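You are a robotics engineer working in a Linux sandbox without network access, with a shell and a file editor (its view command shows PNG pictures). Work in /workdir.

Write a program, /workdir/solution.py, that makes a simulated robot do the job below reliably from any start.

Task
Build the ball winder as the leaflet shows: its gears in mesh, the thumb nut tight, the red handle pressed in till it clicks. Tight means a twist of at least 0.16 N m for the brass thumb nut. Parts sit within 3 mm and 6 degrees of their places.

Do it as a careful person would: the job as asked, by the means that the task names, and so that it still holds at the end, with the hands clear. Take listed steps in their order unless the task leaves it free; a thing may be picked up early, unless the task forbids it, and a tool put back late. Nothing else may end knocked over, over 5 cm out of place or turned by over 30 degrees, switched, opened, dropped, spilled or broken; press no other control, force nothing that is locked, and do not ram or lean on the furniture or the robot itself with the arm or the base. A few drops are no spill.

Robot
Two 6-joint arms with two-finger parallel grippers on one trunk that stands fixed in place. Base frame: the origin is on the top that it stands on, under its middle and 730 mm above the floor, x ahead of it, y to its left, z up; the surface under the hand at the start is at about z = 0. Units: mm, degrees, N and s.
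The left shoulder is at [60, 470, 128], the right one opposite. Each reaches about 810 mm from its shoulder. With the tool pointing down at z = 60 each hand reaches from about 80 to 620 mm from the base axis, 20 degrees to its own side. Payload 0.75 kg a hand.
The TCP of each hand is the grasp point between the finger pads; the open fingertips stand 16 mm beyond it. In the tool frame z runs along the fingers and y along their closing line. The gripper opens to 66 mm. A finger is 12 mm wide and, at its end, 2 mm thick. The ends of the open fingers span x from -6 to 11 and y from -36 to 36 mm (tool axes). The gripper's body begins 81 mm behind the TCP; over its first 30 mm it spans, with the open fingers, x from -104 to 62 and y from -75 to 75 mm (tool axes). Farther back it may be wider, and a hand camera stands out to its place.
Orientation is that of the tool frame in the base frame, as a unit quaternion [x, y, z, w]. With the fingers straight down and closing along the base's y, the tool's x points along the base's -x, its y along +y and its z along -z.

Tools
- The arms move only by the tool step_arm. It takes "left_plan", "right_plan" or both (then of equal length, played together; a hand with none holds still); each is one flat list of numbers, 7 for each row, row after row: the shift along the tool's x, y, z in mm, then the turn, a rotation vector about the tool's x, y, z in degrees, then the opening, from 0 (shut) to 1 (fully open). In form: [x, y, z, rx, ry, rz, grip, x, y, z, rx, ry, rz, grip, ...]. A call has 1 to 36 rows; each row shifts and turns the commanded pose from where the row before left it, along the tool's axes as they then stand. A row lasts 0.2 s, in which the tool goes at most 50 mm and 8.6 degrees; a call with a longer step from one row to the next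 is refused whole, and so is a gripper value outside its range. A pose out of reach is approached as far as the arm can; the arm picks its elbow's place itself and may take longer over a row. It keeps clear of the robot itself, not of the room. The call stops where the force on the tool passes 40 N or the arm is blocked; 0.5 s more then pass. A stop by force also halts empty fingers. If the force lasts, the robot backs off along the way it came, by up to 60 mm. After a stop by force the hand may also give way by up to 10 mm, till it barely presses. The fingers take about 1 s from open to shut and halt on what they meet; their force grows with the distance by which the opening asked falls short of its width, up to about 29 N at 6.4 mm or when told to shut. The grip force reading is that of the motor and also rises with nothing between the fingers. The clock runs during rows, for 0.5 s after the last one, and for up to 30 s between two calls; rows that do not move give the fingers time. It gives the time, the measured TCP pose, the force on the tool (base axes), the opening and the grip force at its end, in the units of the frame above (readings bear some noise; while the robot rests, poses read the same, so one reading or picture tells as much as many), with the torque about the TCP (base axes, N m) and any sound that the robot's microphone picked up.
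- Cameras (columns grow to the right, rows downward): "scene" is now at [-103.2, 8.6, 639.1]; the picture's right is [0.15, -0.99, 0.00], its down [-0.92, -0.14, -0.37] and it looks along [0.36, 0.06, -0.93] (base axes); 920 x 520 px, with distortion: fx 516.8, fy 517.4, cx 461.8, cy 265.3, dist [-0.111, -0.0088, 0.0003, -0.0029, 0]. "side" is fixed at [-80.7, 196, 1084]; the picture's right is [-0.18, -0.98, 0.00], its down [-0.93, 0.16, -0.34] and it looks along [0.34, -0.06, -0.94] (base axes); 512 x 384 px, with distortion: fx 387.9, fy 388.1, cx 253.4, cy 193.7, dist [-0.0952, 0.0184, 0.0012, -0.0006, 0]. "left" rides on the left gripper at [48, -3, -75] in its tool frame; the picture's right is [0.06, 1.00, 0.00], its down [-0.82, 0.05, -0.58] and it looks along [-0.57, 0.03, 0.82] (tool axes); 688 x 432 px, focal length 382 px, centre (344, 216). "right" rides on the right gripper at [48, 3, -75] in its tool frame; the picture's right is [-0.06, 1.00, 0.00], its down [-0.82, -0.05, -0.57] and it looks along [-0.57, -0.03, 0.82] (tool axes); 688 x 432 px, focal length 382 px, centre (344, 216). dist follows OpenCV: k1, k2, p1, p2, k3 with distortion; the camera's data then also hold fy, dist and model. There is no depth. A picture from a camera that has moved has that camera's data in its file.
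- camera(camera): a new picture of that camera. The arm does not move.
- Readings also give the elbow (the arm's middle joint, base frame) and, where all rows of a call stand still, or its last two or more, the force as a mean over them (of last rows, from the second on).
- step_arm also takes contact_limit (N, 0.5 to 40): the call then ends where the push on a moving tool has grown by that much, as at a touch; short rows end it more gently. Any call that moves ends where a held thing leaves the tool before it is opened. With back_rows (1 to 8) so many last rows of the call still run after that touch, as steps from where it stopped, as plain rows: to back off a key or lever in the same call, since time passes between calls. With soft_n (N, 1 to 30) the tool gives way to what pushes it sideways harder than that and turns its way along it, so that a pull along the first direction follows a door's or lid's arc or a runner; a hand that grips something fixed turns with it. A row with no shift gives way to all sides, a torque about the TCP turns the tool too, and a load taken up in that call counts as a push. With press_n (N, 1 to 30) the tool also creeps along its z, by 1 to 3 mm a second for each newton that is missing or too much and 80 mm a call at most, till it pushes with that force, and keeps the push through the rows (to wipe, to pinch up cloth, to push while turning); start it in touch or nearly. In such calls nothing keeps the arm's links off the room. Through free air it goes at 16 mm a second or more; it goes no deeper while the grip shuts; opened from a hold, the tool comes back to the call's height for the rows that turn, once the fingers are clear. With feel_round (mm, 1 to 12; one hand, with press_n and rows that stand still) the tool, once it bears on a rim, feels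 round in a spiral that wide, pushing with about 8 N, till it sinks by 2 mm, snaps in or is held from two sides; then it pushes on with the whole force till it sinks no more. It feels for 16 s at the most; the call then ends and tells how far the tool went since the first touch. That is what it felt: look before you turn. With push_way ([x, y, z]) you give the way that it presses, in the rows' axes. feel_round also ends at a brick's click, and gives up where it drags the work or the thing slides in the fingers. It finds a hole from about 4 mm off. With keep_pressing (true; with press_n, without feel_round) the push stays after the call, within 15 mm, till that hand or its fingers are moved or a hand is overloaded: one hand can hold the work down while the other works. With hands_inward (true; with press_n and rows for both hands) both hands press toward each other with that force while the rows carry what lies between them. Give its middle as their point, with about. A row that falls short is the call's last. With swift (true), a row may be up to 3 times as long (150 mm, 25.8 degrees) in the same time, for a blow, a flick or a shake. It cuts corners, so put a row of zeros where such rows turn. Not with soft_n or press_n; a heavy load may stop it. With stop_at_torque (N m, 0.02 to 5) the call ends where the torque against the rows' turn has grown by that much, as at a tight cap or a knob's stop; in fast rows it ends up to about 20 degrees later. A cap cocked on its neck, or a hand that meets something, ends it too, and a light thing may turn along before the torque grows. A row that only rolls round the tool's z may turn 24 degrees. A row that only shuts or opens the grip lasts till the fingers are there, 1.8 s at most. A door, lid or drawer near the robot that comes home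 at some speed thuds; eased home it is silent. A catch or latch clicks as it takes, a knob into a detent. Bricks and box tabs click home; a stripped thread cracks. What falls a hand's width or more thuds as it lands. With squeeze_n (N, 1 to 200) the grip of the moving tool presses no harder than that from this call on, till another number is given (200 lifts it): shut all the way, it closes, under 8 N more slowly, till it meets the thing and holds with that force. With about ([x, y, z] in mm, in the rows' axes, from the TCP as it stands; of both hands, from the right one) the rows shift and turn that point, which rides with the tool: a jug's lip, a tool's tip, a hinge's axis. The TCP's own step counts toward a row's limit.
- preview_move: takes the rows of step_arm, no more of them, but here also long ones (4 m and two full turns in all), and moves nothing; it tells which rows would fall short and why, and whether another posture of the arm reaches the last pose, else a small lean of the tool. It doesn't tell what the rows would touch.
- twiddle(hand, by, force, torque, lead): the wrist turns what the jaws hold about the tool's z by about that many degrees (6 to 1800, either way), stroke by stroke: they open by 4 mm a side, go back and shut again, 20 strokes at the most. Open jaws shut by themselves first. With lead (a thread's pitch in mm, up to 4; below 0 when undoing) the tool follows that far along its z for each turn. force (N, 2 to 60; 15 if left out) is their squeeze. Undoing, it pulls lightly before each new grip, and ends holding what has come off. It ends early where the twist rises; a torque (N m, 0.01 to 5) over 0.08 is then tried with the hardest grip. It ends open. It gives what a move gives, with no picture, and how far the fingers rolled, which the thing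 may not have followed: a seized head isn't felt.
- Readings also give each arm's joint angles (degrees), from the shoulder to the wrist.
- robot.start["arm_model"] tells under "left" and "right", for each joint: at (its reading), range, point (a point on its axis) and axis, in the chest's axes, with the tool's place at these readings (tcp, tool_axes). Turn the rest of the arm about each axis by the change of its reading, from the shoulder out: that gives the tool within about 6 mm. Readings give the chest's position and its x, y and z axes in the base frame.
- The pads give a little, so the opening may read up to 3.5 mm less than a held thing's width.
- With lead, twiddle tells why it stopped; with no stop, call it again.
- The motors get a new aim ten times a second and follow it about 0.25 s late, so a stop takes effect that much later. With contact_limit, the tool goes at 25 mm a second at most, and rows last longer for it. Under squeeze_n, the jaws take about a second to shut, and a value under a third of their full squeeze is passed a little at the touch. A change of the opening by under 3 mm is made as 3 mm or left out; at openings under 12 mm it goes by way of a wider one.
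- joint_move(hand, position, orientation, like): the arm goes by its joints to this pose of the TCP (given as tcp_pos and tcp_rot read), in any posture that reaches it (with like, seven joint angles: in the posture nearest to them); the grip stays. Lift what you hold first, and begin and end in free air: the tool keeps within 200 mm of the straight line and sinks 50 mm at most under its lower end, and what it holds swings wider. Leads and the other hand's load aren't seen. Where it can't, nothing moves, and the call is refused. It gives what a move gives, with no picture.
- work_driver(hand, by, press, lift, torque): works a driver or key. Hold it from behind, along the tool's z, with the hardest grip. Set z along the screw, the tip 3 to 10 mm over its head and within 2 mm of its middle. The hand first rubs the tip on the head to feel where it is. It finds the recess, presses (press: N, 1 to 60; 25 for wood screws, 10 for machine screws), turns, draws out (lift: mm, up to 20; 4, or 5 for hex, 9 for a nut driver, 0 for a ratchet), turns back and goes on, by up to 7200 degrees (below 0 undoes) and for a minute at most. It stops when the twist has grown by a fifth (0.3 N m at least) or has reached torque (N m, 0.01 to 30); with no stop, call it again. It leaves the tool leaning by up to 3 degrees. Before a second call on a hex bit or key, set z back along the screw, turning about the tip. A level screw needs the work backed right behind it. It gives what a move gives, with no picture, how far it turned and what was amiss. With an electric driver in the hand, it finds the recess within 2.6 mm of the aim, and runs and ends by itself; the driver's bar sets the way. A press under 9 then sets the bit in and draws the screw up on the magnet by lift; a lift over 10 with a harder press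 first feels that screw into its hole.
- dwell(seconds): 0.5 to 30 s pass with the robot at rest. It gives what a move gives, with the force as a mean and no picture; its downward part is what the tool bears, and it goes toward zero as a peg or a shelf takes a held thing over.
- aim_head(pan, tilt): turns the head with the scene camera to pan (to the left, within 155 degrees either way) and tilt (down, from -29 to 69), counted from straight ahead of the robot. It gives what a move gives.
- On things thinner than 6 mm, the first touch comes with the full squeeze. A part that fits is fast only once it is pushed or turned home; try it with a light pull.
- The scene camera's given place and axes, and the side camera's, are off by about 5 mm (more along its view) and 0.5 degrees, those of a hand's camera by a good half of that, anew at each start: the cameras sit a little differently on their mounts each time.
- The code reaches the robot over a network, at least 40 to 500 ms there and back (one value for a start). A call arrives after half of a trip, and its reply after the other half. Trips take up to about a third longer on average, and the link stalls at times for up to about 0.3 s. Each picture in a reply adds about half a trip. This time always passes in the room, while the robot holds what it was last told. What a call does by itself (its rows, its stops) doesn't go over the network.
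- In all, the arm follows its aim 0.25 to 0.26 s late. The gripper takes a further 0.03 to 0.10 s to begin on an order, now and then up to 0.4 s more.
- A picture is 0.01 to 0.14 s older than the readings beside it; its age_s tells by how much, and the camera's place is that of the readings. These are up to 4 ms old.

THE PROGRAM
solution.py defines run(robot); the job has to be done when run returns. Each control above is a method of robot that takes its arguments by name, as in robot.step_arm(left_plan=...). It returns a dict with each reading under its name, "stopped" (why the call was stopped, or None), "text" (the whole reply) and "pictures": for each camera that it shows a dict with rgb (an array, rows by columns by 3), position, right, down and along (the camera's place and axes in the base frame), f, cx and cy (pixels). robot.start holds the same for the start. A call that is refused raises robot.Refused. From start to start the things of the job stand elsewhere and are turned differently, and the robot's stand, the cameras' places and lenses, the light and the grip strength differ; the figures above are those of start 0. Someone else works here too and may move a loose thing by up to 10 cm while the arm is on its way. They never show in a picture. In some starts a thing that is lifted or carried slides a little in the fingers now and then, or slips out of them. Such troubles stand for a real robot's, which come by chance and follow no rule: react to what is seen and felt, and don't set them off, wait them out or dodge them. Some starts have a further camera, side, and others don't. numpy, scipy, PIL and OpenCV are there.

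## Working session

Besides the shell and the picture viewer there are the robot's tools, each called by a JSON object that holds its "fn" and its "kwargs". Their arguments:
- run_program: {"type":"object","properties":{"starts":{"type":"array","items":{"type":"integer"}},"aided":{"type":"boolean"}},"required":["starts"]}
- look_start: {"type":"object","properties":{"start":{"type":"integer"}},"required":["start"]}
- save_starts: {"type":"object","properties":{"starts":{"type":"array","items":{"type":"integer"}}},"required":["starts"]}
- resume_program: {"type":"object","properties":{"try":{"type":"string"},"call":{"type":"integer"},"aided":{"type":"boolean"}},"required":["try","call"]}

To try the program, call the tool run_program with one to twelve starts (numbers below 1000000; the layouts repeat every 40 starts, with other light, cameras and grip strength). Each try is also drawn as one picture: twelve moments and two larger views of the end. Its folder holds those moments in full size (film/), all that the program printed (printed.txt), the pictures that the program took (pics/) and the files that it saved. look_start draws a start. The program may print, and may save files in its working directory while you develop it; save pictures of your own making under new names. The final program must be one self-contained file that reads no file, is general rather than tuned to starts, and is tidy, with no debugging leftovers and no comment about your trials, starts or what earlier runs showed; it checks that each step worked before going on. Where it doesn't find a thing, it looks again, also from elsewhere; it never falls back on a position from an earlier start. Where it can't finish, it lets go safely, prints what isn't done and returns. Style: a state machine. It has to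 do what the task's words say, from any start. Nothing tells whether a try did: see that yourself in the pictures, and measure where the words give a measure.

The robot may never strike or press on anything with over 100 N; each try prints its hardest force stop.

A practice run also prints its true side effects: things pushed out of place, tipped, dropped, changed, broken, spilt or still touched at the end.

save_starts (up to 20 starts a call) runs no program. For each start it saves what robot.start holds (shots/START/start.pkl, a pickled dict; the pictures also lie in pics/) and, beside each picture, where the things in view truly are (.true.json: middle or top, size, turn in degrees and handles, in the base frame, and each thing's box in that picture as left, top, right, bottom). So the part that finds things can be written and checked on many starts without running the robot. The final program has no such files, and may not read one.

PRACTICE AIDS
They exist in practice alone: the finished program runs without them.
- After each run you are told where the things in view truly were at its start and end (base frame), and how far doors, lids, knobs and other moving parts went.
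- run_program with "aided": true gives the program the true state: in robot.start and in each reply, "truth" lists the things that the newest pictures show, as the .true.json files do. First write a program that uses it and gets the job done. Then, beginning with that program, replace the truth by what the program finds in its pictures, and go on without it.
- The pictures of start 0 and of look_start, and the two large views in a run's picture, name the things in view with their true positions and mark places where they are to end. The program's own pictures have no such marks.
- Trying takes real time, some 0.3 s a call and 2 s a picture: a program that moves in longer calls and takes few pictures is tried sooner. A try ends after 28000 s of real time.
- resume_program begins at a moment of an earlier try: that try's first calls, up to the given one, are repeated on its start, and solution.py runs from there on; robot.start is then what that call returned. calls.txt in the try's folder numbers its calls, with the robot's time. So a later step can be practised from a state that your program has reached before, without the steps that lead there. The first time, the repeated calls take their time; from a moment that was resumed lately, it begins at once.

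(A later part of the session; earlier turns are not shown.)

```bash
cd /workdir && wc -l src/* && cat src/0_head.py src/a_geometry.py src/b_edges.py
```

```text
   18 src/0_head.py
   79 src/a_geometry.py
  217 src/b_edges.py
  174 src/c_things.py
  265 src/d_sight.py
  104 src/e_arm.py
  242 src/f_hand.py
   97 src/g_bench.py
  241 src/h_plans.py
  540 src/i_job.py
 1977 total
"""Builds the ball winder: gear, spindle, crank wheel, thumb nut, handle and yarn guide.

Lengths are in mm and angles in degrees. Poses are 4 x 4 matrices in the kit's frame, whose
origin lies on the table under the middle of the winder's base, with y along the base.
"""
from collections import namedtuple
from contextlib import suppress
from functools import cached_property
from itertools import product

import cv2
import numpy as np
from scipy.linalg import block_diag
from scipy.spatial.transform import Rotation

UP = np.array([0.0, 0.0, 1.0])
FULL_OPENING = 66.0
TIGHT_TWIST = 0.16
# ---------------------------------------------------------------- poses

def unit(v):
    v = np.asarray(v, float)
    return v / np.maximum(np.linalg.norm(v, axis=-1, keepdims=True), 1e-12)


def frame(shift=(0, 0, 0), turn=(0, 0, 0)):
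    """A 4 x 4 pose from a shift in mm and a rotation vector in degrees."""
    pose = np.eye(4)
    pose[:3, :3] = cv2.Rodrigues(np.radians(np.asarray(turn, float)))[0]
    pose[:3, 3] = shift
    return pose


def inverse(pose):
    back = np.eye(4)
    back[:3, :3] = pose[:3, :3].T
    back[:3, 3] = -pose[:3, :3].T @ pose[:3, 3]
    return back


def carry(pose, points):
    return np.asarray(points, float) @ pose[:3, :3].T + pose[:3, 3]


def turn_of(pose):
    return Rotation.from_matrix(pose[:3, :3]).as_rotvec(degrees=True)


def twist_of(pose):
    return np.r_[pose[:3, 3], turn_of(pose)]


def nudged(pose, twist):
    """The pose shifted and turned along its own axes."""
    return pose @ frame(twist[:3], twist[3:])


def shifted(pose, shift):
    """The pose shifted along the outer axes."""
    return frame(shift) @ pose


def raised(pose, level):
    """The pose lifted to a level, if it lies below that."""
    return shifted(pose, max(level - pose[2, 3], 0) * UP)


def backed(pose, distance):
    """The pose drawn back along its own z."""
    return pose @ frame(-distance * UP)


def wrap(angle, period=360.0):
    return (angle + period / 2) % period - period / 2


def bearing(v):
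    return float(np.degrees(np.arctan2(v[1], v[0])))


def heading(angle):
    return np.array([np.cos(np.radians(angle)), np.sin(np.radians(angle)), 0.0])


def angle_between(a, b):
    return float(np.degrees(np.arccos(np.clip(unit(a) @ unit(b), -1, 1))))


def swing(a, b):
    """The shortest turn that takes direction a to direction b."""
    return frame(turn=unit(np.cross(a, b)) * angle_between(a, b))


def hand_pose(place, yaw, tilt=0.0, roll=0.0):
    """Fingers down, the hand camera looking towards yaw; tilt lifts its view."""
    return (frame(place, (0, 0, yaw)) @ frame(turn=(0, -tilt, 0))
            @ frame(turn=(roll, 0, 0)) @ np.diag([-1.0, 1, -1, 1]))
# ---------------------------------------------------------------- outlines
# An outline is an array with a row for each sample of an edge: its point, its
# direction, the way out of the face, and the face's colour against what is
# beside it (all zero: any contrast will do).

ANY = (0.0, 0.0, 0.0)
DARK = (-0.58, -0.58, -0.58)
LIGHT = (0.58, 0.58, 0.58)
WARM = (0.62, 0.15, -0.77)
TEAL = (-0.82, 0.38, 0.44)
RED = (0.82, -0.41, -0.41)
ORANGE = (0.72, -0.05, -0.69)
WHITE = (0.1, 0.4, 0.9)


def samples(points, along, out, tone):
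    return np.hstack([np.broadcast_to(np.asarray(column, float), np.shape(points))
                      for column in (points, along, out, tone)])


def line(a, b, out, tone, step=4.0):
    a, b = np.asarray(a, float), np.asarray(b, float)
    count = max(int(np.linalg.norm(b - a) / step), 1)
    share = (np.arange(count)[:, None] + 0.5) / count
    return samples(a + share * (b - a), unit(b - a), out, tone)


def ring(centre, radius, tone, count=24):
    angle = np.arange(count) * 2 * np.pi / count
    out = np.c_[np.cos(angle), np.sin(angle), 0 * angle]
    return samples(np.asarray(centre, float) + radius * out, np.cross(UP, out), out, tone)


def rectangle(half_x, half_y, z, tone, step=4.0):
    corners = np.array([[half_x, half_y, z], [-half_x, half_y, z],
                        [-half_x, -half_y, z], [half_x, -half_y, z]])
    return np.vstack([line(a, b, unit(np.cross(b - a, UP)), tone, step)
                      for a, b in zip(corners, np.roll(corners, -1, 0))])


def flanks(eye, low, high, tone, step=3.0, axis=(0.0, 0.0)):
    """The two outlines of a cone from low to high, each (radius, z), seen from eye."""
    (r0, z0), (r1, z1) = low, high
    foot = np.array([axis[0], axis[1], 0.0])
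    eye = eye - foot
    radius = r0 + (r1 - r0) * (eye[2] - z0) / (z1 - z0)
    distance = np.hypot(eye[0], eye[1])
    if abs(radius) > 0.9 * distance:
        return np.zeros((0, 12))
    spread = np.degrees(np.arccos(radius / distance))
    outs = [heading(bearing(eye) + side * spread) for side in (-1, 1)]
    return np.vstack([line(foot + r0 * out + z0 * UP, foot + r1 * out + z1 * UP, out, tone, step)
                      for out in outs])


def moved(pose, outline):
    turned = outline[:, :9].reshape(-1, 3, 3) @ pose[:3, :3].T
    turned[:, 0] += pose[:3, 3]
    return np.hstack([turned.reshape(-1, 9), outline[:, 9:]])


class Shot:
    """A picture with its lens; `blocked` marks the pixels that the fingers cover."""

    def __init__(self, picture):
        self.rgb = cv2.GaussianBlur(picture["rgb"].astype(np.float32), (0, 0), 0.7)
        self.height, self.width = self.rgb.shape[:2]
        self.focal = np.array([picture["f"], picture.get("fy", picture["f"])], float)
        self.centre = np.array([picture["cx"], picture["cy"]], float) - 0.5
        self.dist = np.asarray(picture.get("dist", np.zeros(5)), float)
        u, _, v = np.linalg.svd(np.c_[picture["right"], picture["down"], picture["along"]])
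        self.pose = frame(picture["position"])
        self.pose[:3, :3] = u @ v
        self.blocked = np.zeros((self.height, self.width), np.uint8)
        self.anchored = False

    def project(self, points):
        """Pixels of points given in the camera's own frame."""
        flat = points[..., :2] / np.maximum(points[..., 2:], 5.0)
        if self.dist.any():
            k1, k2, p1, p2, k3 = self.dist
            x, y = flat[..., 0], flat[..., 1]
            r2 = np.minimum(x * x + y * y, 1.6)
            gain = 1 + r2 * (k1 + r2 * (k2 + r2 * k3))
            flat = np.stack([x * gain + 2 * p1 * x * y + p2 * (r2 + 2 * x * x),
                             y * gain + p1 * (r2 + 2 * y * y) + 2 * p2 * x * y], -1)
        return flat * self.focal + self.centre

    def pixels(self, points):
        return self.project(carry(inverse(self.pose), points))

    def rays(self, pixels):
        flat = (np.asarray(pixels, float).reshape(-1, 1, 2) - self.centre) / self.focal
        flat = cv2.undistortPoints(flat, np.eye(3), self.dist).reshape(-1, 2)
        return np.c_[flat, np.ones(len(flat))] @ self.pose[:3, :3].T

    def on_level(self, pixels, z):
        rays, eye = self.rays(pixels), self.pose[:3, 3]
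        return eye + rays * ((z - eye[2]) / np.minimum(rays[:, 2], -0.05))[:, None]

    def sees(self, points, margin=3):
        u, v = np.round(self.project(points)).astype(int).T
        seen = ((points[:, 2] > 20) & (u >= margin) & (u < self.width - margin)
                & (v >= margin) & (v < self.height - margin))
        seen[seen] = self.blocked[v[seen], u[seen]] == 0
        return seen

    def colours(self, pixels):
        grid = pixels.reshape(len(pixels), -1, 2).astype(np.float32)
        found = cv2.remap(self.rgb, grid, None, cv2.INTER_LINEAR, borderMode=cv2.BORDER_REPLICATE)
        return found.reshape(pixels.shape[:-1] + (3,))

    def across(self, outline):
        """Pixels of an outline (camera frame), with the normals that point out of its faces."""
        at = self.project(outline[:, :3])
        along = unit(self.project(outline[:, :3] + 0.1 * outline[:, 3:6]) - at)
        out = self.project(outline[:, :3] + 0.1 * outline[:, 6:9]) - at
        normal = np.c_[along[:, 1], -along[:, 0]]
        return at, normal * np.where(np.sum(normal * out, 1) < 0, -1, 1)[:, None]

    def contrast(self, outline, reach):
        """How well each offset along the normals shows the edge, and the colour steps there."""
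        at, normal = self.across(outline)
        steps = np.arange(-reach - 2, reach + 3)[None, :, None]
        track = at[:, None] + steps * normal[:, None]
        side = np.c_[-normal[:, 1], normal[:, 0]][:, None]
        colour = sum(self.colours(track + k * side) for k in (-1.3, 0, 1.3)) / 3
        level = np.log(colour + 10)
        rise = level[:, :-2] - level[:, 2:]
        tone = outline[:, None, 9:]
        score = np.where(tone.any(2), np.sum(rise * tone, 2), 0.6 * np.linalg.norm(rise, axis=2))
        return at, normal, score, colour[:, :-2] - colour[:, 2:]

    def seek(self, outline, reach):
        """For each sample: the nearest edge's pixel, the normal, and how clear it is (0 to 1)."""
        at, normal, score, steps = self.contrast(outline, reach)
        rows = np.arange(len(at))
        offsets = np.arange(-reach, reach + 1)
        peaks = (score[:, 1:-1] >= score[:, :-2]) & (score[:, 1:-1] >= score[:, 2:])
        best = np.argmax(score[:, 1:-1] * peaks * np.exp(-0.5 * (offsets / (0.7 * reach)) ** 2), 1) + 1
        clear = np.clip((score[rows, best] - 0.025) / 0.06, 0, 1) * peaks[rows, best - 1]
        slope = np.sum(steps * unit(steps[rows, best])[:, None], 2)
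        near = np.clip(best[:, None] + np.arange(-1, 2), 1, 2 * reach + 1)
        best = near[rows, np.argmax(slope[rows[:, None], near], 1)]
        before, top, after = (slope[rows, best + k] for k in (-1, 0, 1))
        fine = np.clip(0.5 * (after - before) / np.maximum(2 * top - before - after, 1e-3), -0.7, 0.7)
        return at + (best - reach - 1 + fine)[:, None] * normal, normal, clear

    def best_shift(self, outline, reach):
        """The shift in pixels that lays an outline best on the picture's edges, and its score."""
        outline = outline[::1 + len(outline) // 150]
        at, normal = self.across(outline)
        offsets = np.arange(-reach, reach + 1, 1 + reach // 12)
        u = np.clip(np.round(at[:, :1]).astype(int) + offsets, 0, self.width - 1)
        v = np.clip(np.round(at[:, 1:]).astype(int) + offsets, 0, self.height - 1)
        slope = self.slope[v[:, :, None], u[:, None, :]]
        weights = (-outline[:, 9:, None] * normal[:, None, :]).reshape(-1, 6).astype(np.float32)
        votes = np.tanh(np.einsum("nvuk,nk->nvu", slope, weights) / 0.1).mean(0)
        votes = votes * (1 - 0.05 * (offsets[:, None] ** 2 + offsets ** 2) / reach ** 2)
        row, column = np.unravel_index(np.argmax(votes), votes.shape)
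        return np.array([offsets[column], offsets[row]], float), float(votes[row, column])

    @cached_property
    def slope(self):
        level = cv2.GaussianBlur(np.log(self.rgb + 10), (0, 0), 1.5)
        slope = np.stack([cv2.Sobel(level, cv2.CV_32F, 1, 0), cv2.Sobel(level, cv2.CV_32F, 0, 1)], -1) / 4
        slope[self.blocked > 0] = 0
        return slope.reshape(self.height, self.width, 6)


def slopes(function, x, step=0.05):
    """A function's value at x and its Jacobian."""
    value = function(x)
    return value, np.stack([(function(x + step * e) - value) / step for e in np.eye(len(x))], -1)


Fit = namedtuple("Fit", "x covariance support count evidence")


def fit_outlines(views, covariance, reaches=(8, 5, 3, 2), search=0):
    """Finds the parameters x (zero before, with this covariance) that lay outlines on edges.

    A view is (shot, place, outline): place(x) is a thing's pose in the camera's frame, and
    outline(pose) gives its unhidden samples. With search, each view is first slid over the picture.
    """
    prior = np.linalg.inv(covariance)
    x = np.zeros(len(prior))
    for reach in ([0] if search else []) + list(reaches):
        rows, misses, clears = [], [], []
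        for shot, place, outline in views:
            pose = place(x)
            own = outline(pose)
            own = own[shot.sees(carry(pose, own[:, :3]))]
            if len(own) < 4:
                continue
            at, jacobian = slopes(lambda y: shot.project(carry(place(y), own[:, :3])), x)
            if reach:
                target, normal, clear = shot.seek(moved(pose, own), reach)
                rows.append(np.einsum("ni,nik->nk", normal, jacobian))
                misses.append(np.sum((target - at) * normal, 1))
                clears.append(clear)
            else:
                shift, _ = shot.best_shift(moved(pose, own), search)
                rows.append(jacobian.reshape(-1, len(x)))
                misses.append(np.tile(shift, len(own)))
                clears.append(np.full(2 * len(own), 1.0 / len(own)))
        if not rows:
            return Fit(x, np.asarray(covariance), 0.0, 0, np.zeros_like(prior))
        rows, misses, clears = np.vstack(rows), np.concatenate(misses), np.concatenate(clears)
        step = np.zeros(len(x))
        for scale in (max(reach, 1) * np.array([1.0, 0.6, 0.4, 0.3, 0.25]) if reach else [1e3]):
            weight = clears / (1 + ((misses - rows @ step) / scale) ** 2) ** 2 / max(reach / 3, 1) ** 2
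            evidence = rows.T @ (rows * weight[:, None])
            step = np.linalg.solve(evidence + prior, rows.T @ (weight * misses) - prior @ x)
        x = x + step
    count = float(np.sum(clears * (np.abs(misses - rows @ step) < 1.0)))
    return Fit(x, np.linalg.inv(evidence + prior), count / len(clears), count, evidence)
```

```bash
cd /workdir && cat src/c_things.py src/d_sight.py
```

```text
# ---------------------------------------------------------------- solids

Solid = namedtuple("Solid", "pose half round")


def drum(radius, low, high, x=0.0, y=0.0):
    return Solid(frame((x, y, (low + high) / 2)), np.array([radius, radius, (high - low) / 2]), True)


def block(half_x, half_y, low, high, x=0.0, y=0.0):
    return drum(0, low, high, x, y)._replace(half=np.array([half_x, half_y, (high - low) / 2]), round=False)


def placed(pose, solids):
    return [solid._replace(pose=pose @ solid.pose) for solid in solids]


def hidden(solids, points, eye, grow):
    """Which points the solids, grown by so much, hide from the eye."""
    hit = np.zeros(len(points), bool)
    for solid in solids:
        back, half = inverse(solid.pose), np.maximum(solid.half + grow, 0.1)
        start = carry(back, points)
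        way = carry(back, eye) - start + 1e-9
        ends = np.stack([(-half - start) / way, (half - start) / way])
        enter, leave = ends.min(0), ends.max(0)
        if solid.round:
            square = np.sum(way[:, :2] ** 2, 1)
            middle = -np.sum(start[:, :2] * way[:, :2], 1) / square
            rest = middle ** 2 - (np.sum(start[:, :2] ** 2, 1) - half[0] ** 2) / square
            chord = np.sign(rest) * np.sqrt(np.abs(rest))
            enter[:, 0], leave[:, 0] = middle - chord, middle + chord
        hit |= np.maximum(enter.max(1), 0) < np.minimum(leave.min(1), 1)
    return hit


def gaps(solids, points):
    """Each point's distance from the nearest solid, below zero inside."""
    least = np.full(len(points), np.inf)
    for solid in solids:
        own = np.abs(carry(inverse(solid.pose), points))
        if solid.round:
            own[:, 0], own[:, 1] = np.hypot(own[:, 0], own[:, 1]), 0
        over = own - solid.half
        least = np.minimum(least, np.linalg.norm(np.maximum(over, 0), axis=1) + np.minimum(over.max(1), 0))
    return least


# ---------------------------------------------------------------- the kit

BOARD_TOP, BASE_TOP, WASHER_TOP = 9.0, 37.0, 38.5
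SPINDLE_Y, GEAR_Y, WHEEL_Y, GUIDE_Y = 45.0, 2.7, -74.6, 120.0
POST_TOPS = {SPINDLE_Y: 89.5, GEAR_Y: 59.5, WHEEL_Y: 82.0}
BOARD = block(115, 300, 0, BOARD_TOP, 45, -5)
BASE = block(60, 140, BOARD_TOP, BASE_TOP)
HOLDER = block(16, 41, BOARD_TOP, 26.7, 105, 220)
POSTS = [drum(4, BASE_TOP, top, 0, y) for y, top in POST_TOPS.items()]
FIXTURES = [BOARD, BASE, HOLDER]
TABLE = block(2000, 2000, -50, 0)
# Behind the board stand the leaflet, leaning back, and other people's things.
BACKDROP = block(200, 900, -200, 600, 200, 0)._replace(pose=frame((190, 0, 0), (0, 25, 0)) @ frame((200, 0, 200)))
BASE_OUTLINE = np.vstack([rectangle(60, 140, BASE_TOP, (0.8, 0.55, -0.2)), ring((0, GUIDE_Y, BASE_TOP), 4.2, DARK, 16)]
                         + [ring((0, y, WASHER_TOP), 9.1, ANY, 20) for y in POST_TOPS])
BOARD_OUTLINE = np.vstack([moved(frame((45, -5, 0)), rectangle(111, 295.8, BOARD_TOP, DARK, 6.0)),
                           moved(frame((105, 220, 0)), rectangle(16.1, 41.1, 26.6, ANY)),
                           ring((105, 195, 26.6), 4.5, DARK, 12)])


def ground(points):
    """The height of the table, board, base or holder under each point."""
    height = np.zeros(len(points))
    for solid in (BOARD, HOLDER, BASE):
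        over = np.all(np.abs(points[:, :2] - solid.pose[:2, 3]) < solid.half[:2], 1)
        height[over] = solid.pose[2, 3] + solid.half[2]
    return height


# ---------------------------------------------------------------- the parts

def tooth_outline(count, shape, tone):
    """The edge of a gear's face at z = 0; shape lists (radius, half width) from root to tip."""
    edges = [samples([[shape[-1][0], 0, 0]], (0, 1, 0), (1, 0, 0), tone)]
    gap = heading(180 / count)
    edges.append(samples([shape[0][0] * gap], np.cross(UP, gap), gap, tone))
    for side in (1, -1):
        for (r0, w0), (r1, w1) in zip(shape, shape[1:]):
            out = unit([w0 - w1, side * (r1 - r0), 0])
            edges.append(line((r0, side * w0, 0), (r1, side * w1, 0), out, tone, 1.5))
    return np.vstack([moved(frame(turn=(0, 0, 360 * k / count)), np.vstack(edges)) for k in range(count)])


class Part:
    """A turned part: its profile lists (radius, z) from the middle of its foot to its top."""

    def __init__(self, name, tone, profile, holes=(), teeth=0, shape=None):
        self.name, self.tone, self.teeth = name, tone, teeth
        self.body, self.spins = self, (0, 120 / teeth, -120 / teeth) if teeth else (0,)
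        self.profile = np.array(profile, float)
        self.height = self.profile[-1, 1]
        self.middle = self.height / 2 * UP
        self.radius = shape[-1][0] if teeth else self.profile[:, 0].max()
        self.walls = [(a, b) for a, b in zip(self.profile, self.profile[1:]) if b[1] > a[1]]
        self.core = [drum(min(a[0], b[0]), a[1], b[1]) for a, b in self.walls]
        self.solids = [drum(max(a[0], b[0]), a[1], b[1]) for a, b in self.walls]
        steps = unit(np.diff(self.profile, axis=0))
        faces = np.c_[steps[:, 1], -steps[:, 0]]
        rims, self.faces, self.corner = [], [], []
        for k, (radius, z) in enumerate(self.profile[1:-1]):
            if teeth and k < 2:
                rim = moved(frame(z * UP), tooth_outline(teeth, shape, tone))
            else:
                rim = ring(z * UP, radius, tone, int(np.clip(2 * radius, 16, 64)))
            rims.append(rim)
            self.faces.append(np.stack([out * rim[:, 6:9] + up * UP for out, up in faces[k:k + 2]], 1))
            self.corner.append(np.full(len(rim), wrap(bearing(steps[k + 1]) - bearing(steps[k]))))
        self.rims, self.faces, self.corner = np.vstack(rims), np.vstack(self.faces), np.concatenate(self.corner)
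        self.hull = self.rims[::1 + len(self.rims) // 250, :3]
        self.holes = [(ring((x, 0, z), radius, DARK, 16), 1 if z else -1) for x, z, radius in holes]
        if teeth:
            self.solids[0] = drum(self.radius, 0, self.profile[2, 1])
            self.walls = self.walls[1:]

    def outline(self, eye):
        """The edges that show from this eye, in the part's own frame."""
        facing = np.einsum("nki,ni->nk", self.faces, eye - self.rims[:, :3]) > 0
        crease = facing.all(1) & (np.abs(self.corner) > 30)
        rims = self.rims.copy()
        rims[crease, 9:] = ANY
        edges = [rims[crease | ((facing[:, 0] != facing[:, 1]) & (self.corner > 0))]]
        edges += [flanks(eye, low, high, self.tone, 2.5) for low, high in self.walls if high[1] - low[1] > 3]
        edges += [hole for hole, side in self.holes if side * (eye[2] - hole[0, 2]) > 20]
        edges = np.vstack(edges)
        return edges[~hidden(self.core, edges[:, :3], eye, -0.3)]

    def resting(self, pose):
        """The pose let down, or raised, until the part touches the ground."""
        hull = carry(pose, self.hull)
        return shifted(pose, np.max(ground(hull) - hull[:, 2]) * UP)


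class LoopedPart(Part):
    """A turned part on a steel pin, with a wire loop on top in the plane of its x axis."""

    def __init__(self, name, tone, profile, pin, centre, radius, wire):
        super().__init__(name, tone, profile)
        self.body = Part(name, tone, [(0, pin)] + [point for point in profile if point[1] >= pin][1:])
        along, across = np.radians(np.mgrid[-60:241:8, -90:91:15]).reshape(2, -1, 1)
        out = np.cos(along) * (1, 0, 0) + np.sin(along) * UP
        self.pin, self.normals = pin, np.cos(across) * out + np.sin(across) * (0, 1, 0)
        self.loop = centre * UP + radius * out + wire * self.normals
        self.solids.append(block(radius + wire, wire, self.height, centre + radius + wire))

    def outline(self, eye):
        edges, views = super().outline(eye), unit(eye - self.loop)
        edges[edges[:, 2] < self.pin - 0.5, 9:] = ANY
        loop = samples(self.loop, unit(np.cross(self.normals, views)), self.normals, ANY)
        return np.vstack([edges, loop[np.abs(np.sum(self.normals * views, 1)) < 0.1]])


GEAR = Part("small gear", ORANGE, [(0, 0), (20.2, 0), (20.2, 12), (11, 12), (11, 22), (0, 22)],
            [(0, 22, 4.15), (0, 0, 4.15)], 14, [(20.2, 2.83), (24, 2.69), (27.5, 1.0)])
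WHEEL = Part("crank wheel", TEAL, [(0, 0), (48.1, 0), (48.1, 12), (14, 12), (14, 30), (0, 30)],
             [(0, 30, 4.15), (0, 0, 4.15)], 30, [(48.1, 2.96), (52, 2.42), (55.1, 0.83)])
NUT = Part("thumb nut", WARM, [(0, 0), (7.6, 0), (7.6, 3.8), (13.3, 3.8), (13.3, 13.8), (0, 13.8)],
           [(0, 13.8, 3.3), (0, 0, 3.3)])
SPINDLE = Part("spindle", WHITE, [(0, 0), (19, 0), (19, 12), (11, 12), (11, 28), (44.2, 28), (44.2, 32), (18.4, 32),
                                  (17.6, 101.8), (20, 104.3), (20, 111.6), (17, 115), (0, 115)])
HANDLE = Part("handle", RED, [(0, 0), (2.85, 0), (3.75, 0.9), (3.75, 11), (6.35, 11), (5.8, 39.3), (9.35, 52.8),
                              (9.4, 67), (5.95, 71), (0, 71)])
GUIDE = LoopedPart("yarn guide", DARK, [(0, 0), (2.9, 0), (4, 1.2), (4, 16), (6.5, 16), (6.5, 66), (3, 70), (0, 70)],
                   16, 92.9, 9.55, 1.65)
PARTS = [GEAR, SPINDLE, WHEEL, NUT, HANDLE, GUIDE]
PEGS = [HANDLE, GUIDE]
CRANK_RADIUS, WHEEL_FACE, NUT_PITCH = 37.0, 12.0, 1.0
# ---------------------------------------------------------------- finding things

MAT_SPOTS = np.array([[x, y, BOARD_TOP] for x in range(-60, 151, 10) for y in range(-290, 281, 10)], float)
MAT_SPOTS = MAT_SPOTS[ground(MAT_SPOTS) == BOARD_TOP]
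WORK_AREA = block(200, 420, -50, 50, 50, 0)
WORK_GRID = np.array([[x, y, 20] for x in range(-125, 226, 50) for y in range(-400, 401, 50)], float)

# Tests on the log ratios red/green and green/blue and the log brightness, against the mat's.
COLOURS = {
    GEAR: lambda a, b, light: (b > 0.55) & (a > 0.52 * b) & (a < 1.2 * b) & (a + b > 1.1),
    SPINDLE: lambda a, b, light: (light > 0.3) & (np.abs(a) < 0.25) & (b < 0.25),
    WHEEL: lambda a, b, light: a < -0.3,
    NUT: lambda a, b, light: (b > 0.6) & (a < 0.5 * b),
    HANDLE: lambda a, b, light: (a > 0.45) & (b < 0.45 * a),
    GUIDE: lambda a, b, light: (light < -0.5) & (np.abs(a) < 0.25) & (np.abs(b) < 0.3),
}

# Tilts in which a part comes to rest: as it is laid out, leaning on an edge, and after a tumble.
STANCES = {
    GEAR: ((0,), (16, 30), (90, 155, 180)),
    SPINDLE: ((0,), (10,), (47, 106, 180)),
    WHEEL: ((0,), (8, 18, 30), (156, 180)),
    NUT: ((0,), (18, 45), (90, 180)),
    HANDLE: ((85,), (73, 98), (0, 180)),
    GUIDE: ((90,), (78, 102), (0,)),
}

# The quality is the share of a thing's edges that show where they should; the count is their number.
Sighting = namedtuple("Sighting", "pose quality count", defaults=[0])


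def tints(shot, grey):
    level = np.log(shot.rgb + 10) - grey
    return level[..., 0] - level[..., 1], level[..., 1] - level[..., 2], level[..., 1]


def mat_grey(shot, solids):
    """The mat's colour in this picture, or None if too little of it shows."""
    spots = MAT_SPOTS[shot.sees(carry(inverse(shot.pose), MAT_SPOTS))]
    spots = spots[~hidden(solids, spots + UP, shot.pose[:3, 3], 0)]
    if len(spots) < 25:
        return None
    level = np.log(shot.colours(shot.pixels(spots)) + 10)
    return np.median(level[level[:, 1] >= np.percentile(level[:, 1], 40)], 0)


def patches(shot, mask, z):
    """The outlines of a mask's patches, laid on the level z."""
    mask = cv2.morphologyEx((mask & (shot.blocked == 0)).astype(np.uint8), cv2.MORPH_OPEN, np.ones((3, 3)))
    contours = cv2.findContours(mask, cv2.RETR_EXTERNAL, cv2.CHAIN_APPROX_NONE)[0]
    return [shot.on_level(c, z)[:, :2].astype(np.float32) for c in contours if len(c) > 12]


def kit_edges(outline, eye, solids):
    points = outline[:, :3]
    return outline[~(hidden([BASE, HOLDER], points, eye, -0.5) | hidden(POSTS + solids, points, eye, 1.0))]


def fit_kit(shot, place, covariance, board, solids, reaches=(8, 5, 3, 2), search=0):
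    """Fits the edges of the base and of the board, which has the given pose; place(x) is the camera's pose."""
    outline = np.vstack([BASE_OUTLINE, moved(board, BOARD_OUTLINE)])
    view = (shot, lambda x: inverse(place(x)), lambda pose: kit_edges(outline, inverse(pose)[:3, 3], solids))
    return fit_outlines([view], covariance, reaches, search)


def fit_slide(shot, board, solids):
    """How the base has slid on the board, and the camera's pose that goes with it."""
    def slid(x):
        return frame((x[6], x[7], 0), x[8] * UP)

    def back(x):
        return inverse(nudged(shot.pose, x[:6]))

    on_base, on_board = (kit_edges(outline, shot.pose[:3, 3], solids)
                         for outline in (BASE_OUTLINE, moved(board, BOARD_OUTLINE)))
    fit = fit_outlines([(shot, lambda x: back(x) @ slid(x), lambda pose: on_base), (shot, back, lambda pose: on_board)],
                       np.diag([3, 3, 3, 0.5, 0.5, 0.5, 5, 5, 3]) ** 2)
    x = fit.x * (fit.support > 0.6)
    return slid(x), inverse(back(x))


def find_kit(shot):
    """The kit's pose in the robot's frame from a picture of the head, or None."""
    level = np.log(shot.rgb + 10).reshape(-1, 3)
    a, b, light = tints(shot, np.median(level[level[:, 1] > np.median(level[:, 1])], 0))
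    wood = cv2.morphologyEx(((b > 0.17) & (b < 0.6) & (a > 0.05)).astype(np.uint8), cv2.MORPH_OPEN, np.ones((7, 7)))
    found = []
    for patch in patches(shot, wood > 0, BASE_TOP):
        centre, (across, along), yaw = cv2.minAreaRect(patch)
        if across > along:
            across, along, yaw = along, across, yaw + 90
        if not (90 < across < 190 and 220 < along < 360):
            continue
        for turn in (0, 180):
            guess = frame((*centre, 0), (0, 0, yaw + turn))
            fit = fit_kit(shot, lambda x: inverse(nudged(guess, x)) @ shot.pose,
                          np.diag([15, 15, 5, 0.6, 0.6, 4]) ** 2, np.eye(4), [], (12, 8, 5, 3, 2), 20)
            kit = nudged(guess, fit.x)
            found.append(Sighting(frame((*kit[:2, 3], 0), (0, 0, bearing(kit[:, 0]))), fit.support))
    best = max(found, key=lambda sighting: sighting.quality, default=None)
    return best.pose if best and best.quality > 0.55 else None


def part_edges(part, eye, pose, solids):
    """The part's edges, in its own frame, that an eye sees past the other solids."""
    edges = part.outline(carry(inverse(pose), eye))
    return edges[~hidden(solids, carry(pose, edges[:, :3]), eye, -0.8)]


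def refine(part, pose, shots, solids, spread, axes=np.eye(3), reaches=(8, 5, 3, 2)):
    """Fits a part's pose to pictures; spread is the doubt of its middle, then of its turn, along the axes."""
    middle = carry(pose, part.middle)

    def at(x):
        return frame(middle + axes @ x[:3], axes @ x[3:]) @ shifted(pose, -middle)

    def view(shot):
        back = inverse(shot.pose)
        return (shot, lambda x: back @ at(x),
                lambda seen: part_edges(part, shot.pose[:3, 3], shot.pose @ seen, solids))

    fit = fit_outlines([view(shot) for shot in shots], np.diag(spread) ** 2.0, reaches)
    return Sighting(at(fit.x), fit.support * min(fit.count / 20, 1), fit.count)


def stances(part, tilts):
    for tilt in tilts:
        count = 1 if tilt % 180 == 0 else 24 if part.height > 50 and 60 < tilt < 120 else 8
        for way in np.arange(count) * 360 / count:
            for spin in part.spins:
                yield frame(turn=way * UP) @ frame(turn=(tilt, 0, 0)) @ frame(turn=spin * UP)


def doubt_at_rest(part, pose):
    """How far a resting part may be off: hardly at all in height and tilt if it stands flat."""
    if abs(pose[2, 2]) > 0.999:
        return 4, 4, 1, 0.5, 0.5, 8
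    return 4, 4, 4, 8, 8, 8


def rest_on_ray(part, pose, shot, pixel):
    """The part at rest where its middle shows at this pixel."""
    for _ in range(3):
        middle = carry(pose, part.middle)
        pose = shifted(pose, shot.on_level(pixel, middle[2])[0] - middle)
        rested = part.resting(pose)
        pose = shifted(pose, 0.7 * (rested[:3, 3] - pose[:3, 3]))
    return rested


def slide(part, pose, shot, solids, reach):
    """The pixel, within reach mm, at which the part's middle fits best, and the score there."""
    eye, middle = shot.pose[:3, 3], carry(pose, part.middle)
    edges = moved(inverse(shot.pose) @ pose, part_edges(part, eye, pose, solids))
    edges = edges[edges[:, 9:].any(1) & shot.sees(edges[:, :3])]
    if len(edges) < 12:
        return shot.pixels(middle), 0.0
    shift, score = shot.best_shift(edges, int(reach * shot.focal[0] / np.linalg.norm(middle - eye)) + 1)
    return shot.pixels(middle) + shift, score


def match_near(part, guesses, shot, solids, reach, spread, axes=np.eye(3)):
    """The best fit near some guessed poses of a part that need not rest on the ground."""
    slid = sorted(((*slide(part, pose, shot, solids, reach), pose) for pose in guesses), key=lambda s: -s[1])
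    found = []
    for pixel, _, pose in slid[:3]:
        middle = carry(pose, part.middle)
        way = unit(shot.rays(pixel)[0]) * np.linalg.norm(middle - shot.pose[:3, 3])
        found.append(refine(part, shifted(pose, shot.pose[:3, 3] + way - middle), [shot], solids, spread, axes))
    return max(found, key=lambda sighting: sighting.quality * sighting.count)


def match_again(part, pose, others, shot, solids, reach, spread, axes=np.eye(3)):
    """Confirms a known pose, unless a fit farther off or near one of the other guesses is clearly better."""
    kept = refine(part, pose, [shot], solids, np.divide(spread, 2), axes, (4, 3, 2))
    found = match_near(part, [pose] + others, shot, solids, reach, spread, axes)
    faint = part.tone in (DARK, WARM)
    return found if 1 - found.quality < (0.55 if faint else 0.85) * (1 - kept.quality) else kept


def match_lying(part, pose, shot, solids):
    """Confirms a resting part's pose; a flat part looks much alike from below, so it is also tried upside down."""
    doubt = doubt_at_rest(part, pose)
    seen = match_again(part.body, pose, [], shot, solids, 6, doubt)
    if part.height > 50 or pose[2, 3] > BASE_TOP + part.height:
        return seen
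    flips = [pose @ frame(2 * part.middle, (180, 0, 0)) @ frame(turn=spin * UP) for spin in part.spins]
    flipped = match_near(part, flips, shot, solids, 6, doubt)
    return flipped if flipped.quality * flipped.count > 1.3 * seen.quality * seen.count else seen


def match_loop(pose, shot, solids):
    """The upright guide's pose, turned about its axis to where its loop shows."""
    fits = [refine(GUIDE, pose @ frame(turn=angle * UP), [shot], solids, (0.7,) * 5 + (3,), reaches=(6, 4, 3, 2))
            for angle in range(-90, 90, 5)]
    return max(fits, key=lambda sighting: sighting.quality)


def match_resting(part, tilts, places, shot, solids, reach):
    """Fits of a part that rests with one of these tilts near one of these places."""
    slid = []
    for place in places:
        for stance in stances(part, tilts):
            pose = part.resting(shifted(stance, place - carry(stance, part.middle)))
            slid.append((*slide(part, pose, shot, solids, reach), pose))
    slid.sort(key=lambda entry: -entry[1])
    poses = [rest_on_ray(part, pose, shot, pixel) for pixel, score, pose in slid[:4] if score > 0.1]
    return [refine(part, pose, [shot], solids, doubt_at_rest(part, pose)) for pose in poses]


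def coloured(part, pose, shot, mask, solids):
    """The share of the part's unhidden body that has its colour in the picture."""
    body = carry(pose, part.hull * (0.7, 0.7, 0.9) + 0.1 * part.middle)
    body = body[shot.sees(carry(inverse(shot.pose), body)) & ~hidden(solids, body, shot.pose[:3, 3], -0.8)]
    u, v = np.round(shot.pixels(body)).astype(int).T
    return float(np.mean(mask[v, u])) if len(body) else 0.0


def places_of(part, shot, mask):
    """Where patches of the part's colour lie in the work area, the likeliest first."""
    area = max(np.pi * part.radius ** 2, 1.4 * part.radius * part.height)
    found = []
    for patch in patches(shot, mask, BOARD_TOP + min(part.height / 2, part.radius)):
        centre = np.array([*cv2.minAreaRect(patch)[0], 0.0])
        share = cv2.contourArea(patch) / area
        if gaps([WORK_AREA], centre[None])[0] < 0 and 0.08 < share < 4:
            found.append((abs(np.log(share)), centre))
    return [place for _, place in sorted(found, key=lambda entry: entry[0])][:4]


def find_part(part, shot, grey, solids, near=None, mounts=()):
    """Looks for a part in these upright poses, then lying near a given place, then wherever else it may show."""
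    mask = COLOURS[part](*tints(shot, grey))
    groups = [] if near is None else [([near], 12 + part.height / 5)]
    if part in (SPINDLE, GUIDE):
        groups.append((WORK_GRID[shot.sees(carry(inverse(shot.pose), WORK_GRID))], 30))
    else:
        groups += [([place], 8 + part.height / 5) for place in places_of(part, shot, mask)]
    best = Sighting(None, 0.0)
    if mounts:
        pose, quality, _ = match_near(part, mounts, shot, solids, 2, (0.7, 0.7, 3, 1, 1, 5))
        best = Sighting(pose, 1.2 * quality * min(0.3 + coloured(part, pose, shot, mask, solids), 1))
    for tilts, likelihood in zip(STANCES[part], (1.0, 0.9, 0.8)):
        for places, reach in groups:
            if best.quality > 0.8 * likelihood or not tilts:
                break
            for pose, quality, _ in match_resting(part, tilts, places, shot, solids, reach):
                quality *= min(0.5 + coloured(part, pose, shot, mask, solids), 1) * likelihood
                if tilts is STANCES[part][1] and np.ptp(ground(carry(pose, 1.3 * part.hull))) == 0:
                    quality *= 0.7
                best = max(best, Sighting(pose, quality), key=lambda sighting: sighting.quality)
    return best


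def find_crank_hole(wheel, shot, solids):
    """The wheel's pose turned by whole teeth so that its x axis points at the handle's hole, if that shows."""
    found, eye = [Sighting(wheel, 0.0)], shot.pose[:3, 3]
    for tooth in range(WHEEL.teeth):
        pose = wheel @ frame(turn=(0, 0, tooth * 360 / WHEEL.teeth))
        inner, outer = (carry(pose, ring((CRANK_RADIUS, 0, WHEEL_FACE), radius, ANY, 12)[:, :3]) for radius in (2.2, 7))
        if np.all(shot.sees(carry(inverse(shot.pose), outer)) & ~hidden(solids + placed(pose, WHEEL.core[1:]), inner, eye, 1)):
            inside, around = (np.log(shot.colours(shot.pixels(points)) + 10) @ (1, -0.5, -0.5) for points in (inner, outer))
            redder = np.median(inside) - np.percentile(around, 75)
            found.append(Sighting(pose, redder * (redder > 0.25)))
    return max(found, key=lambda sighting: sighting.quality)
```

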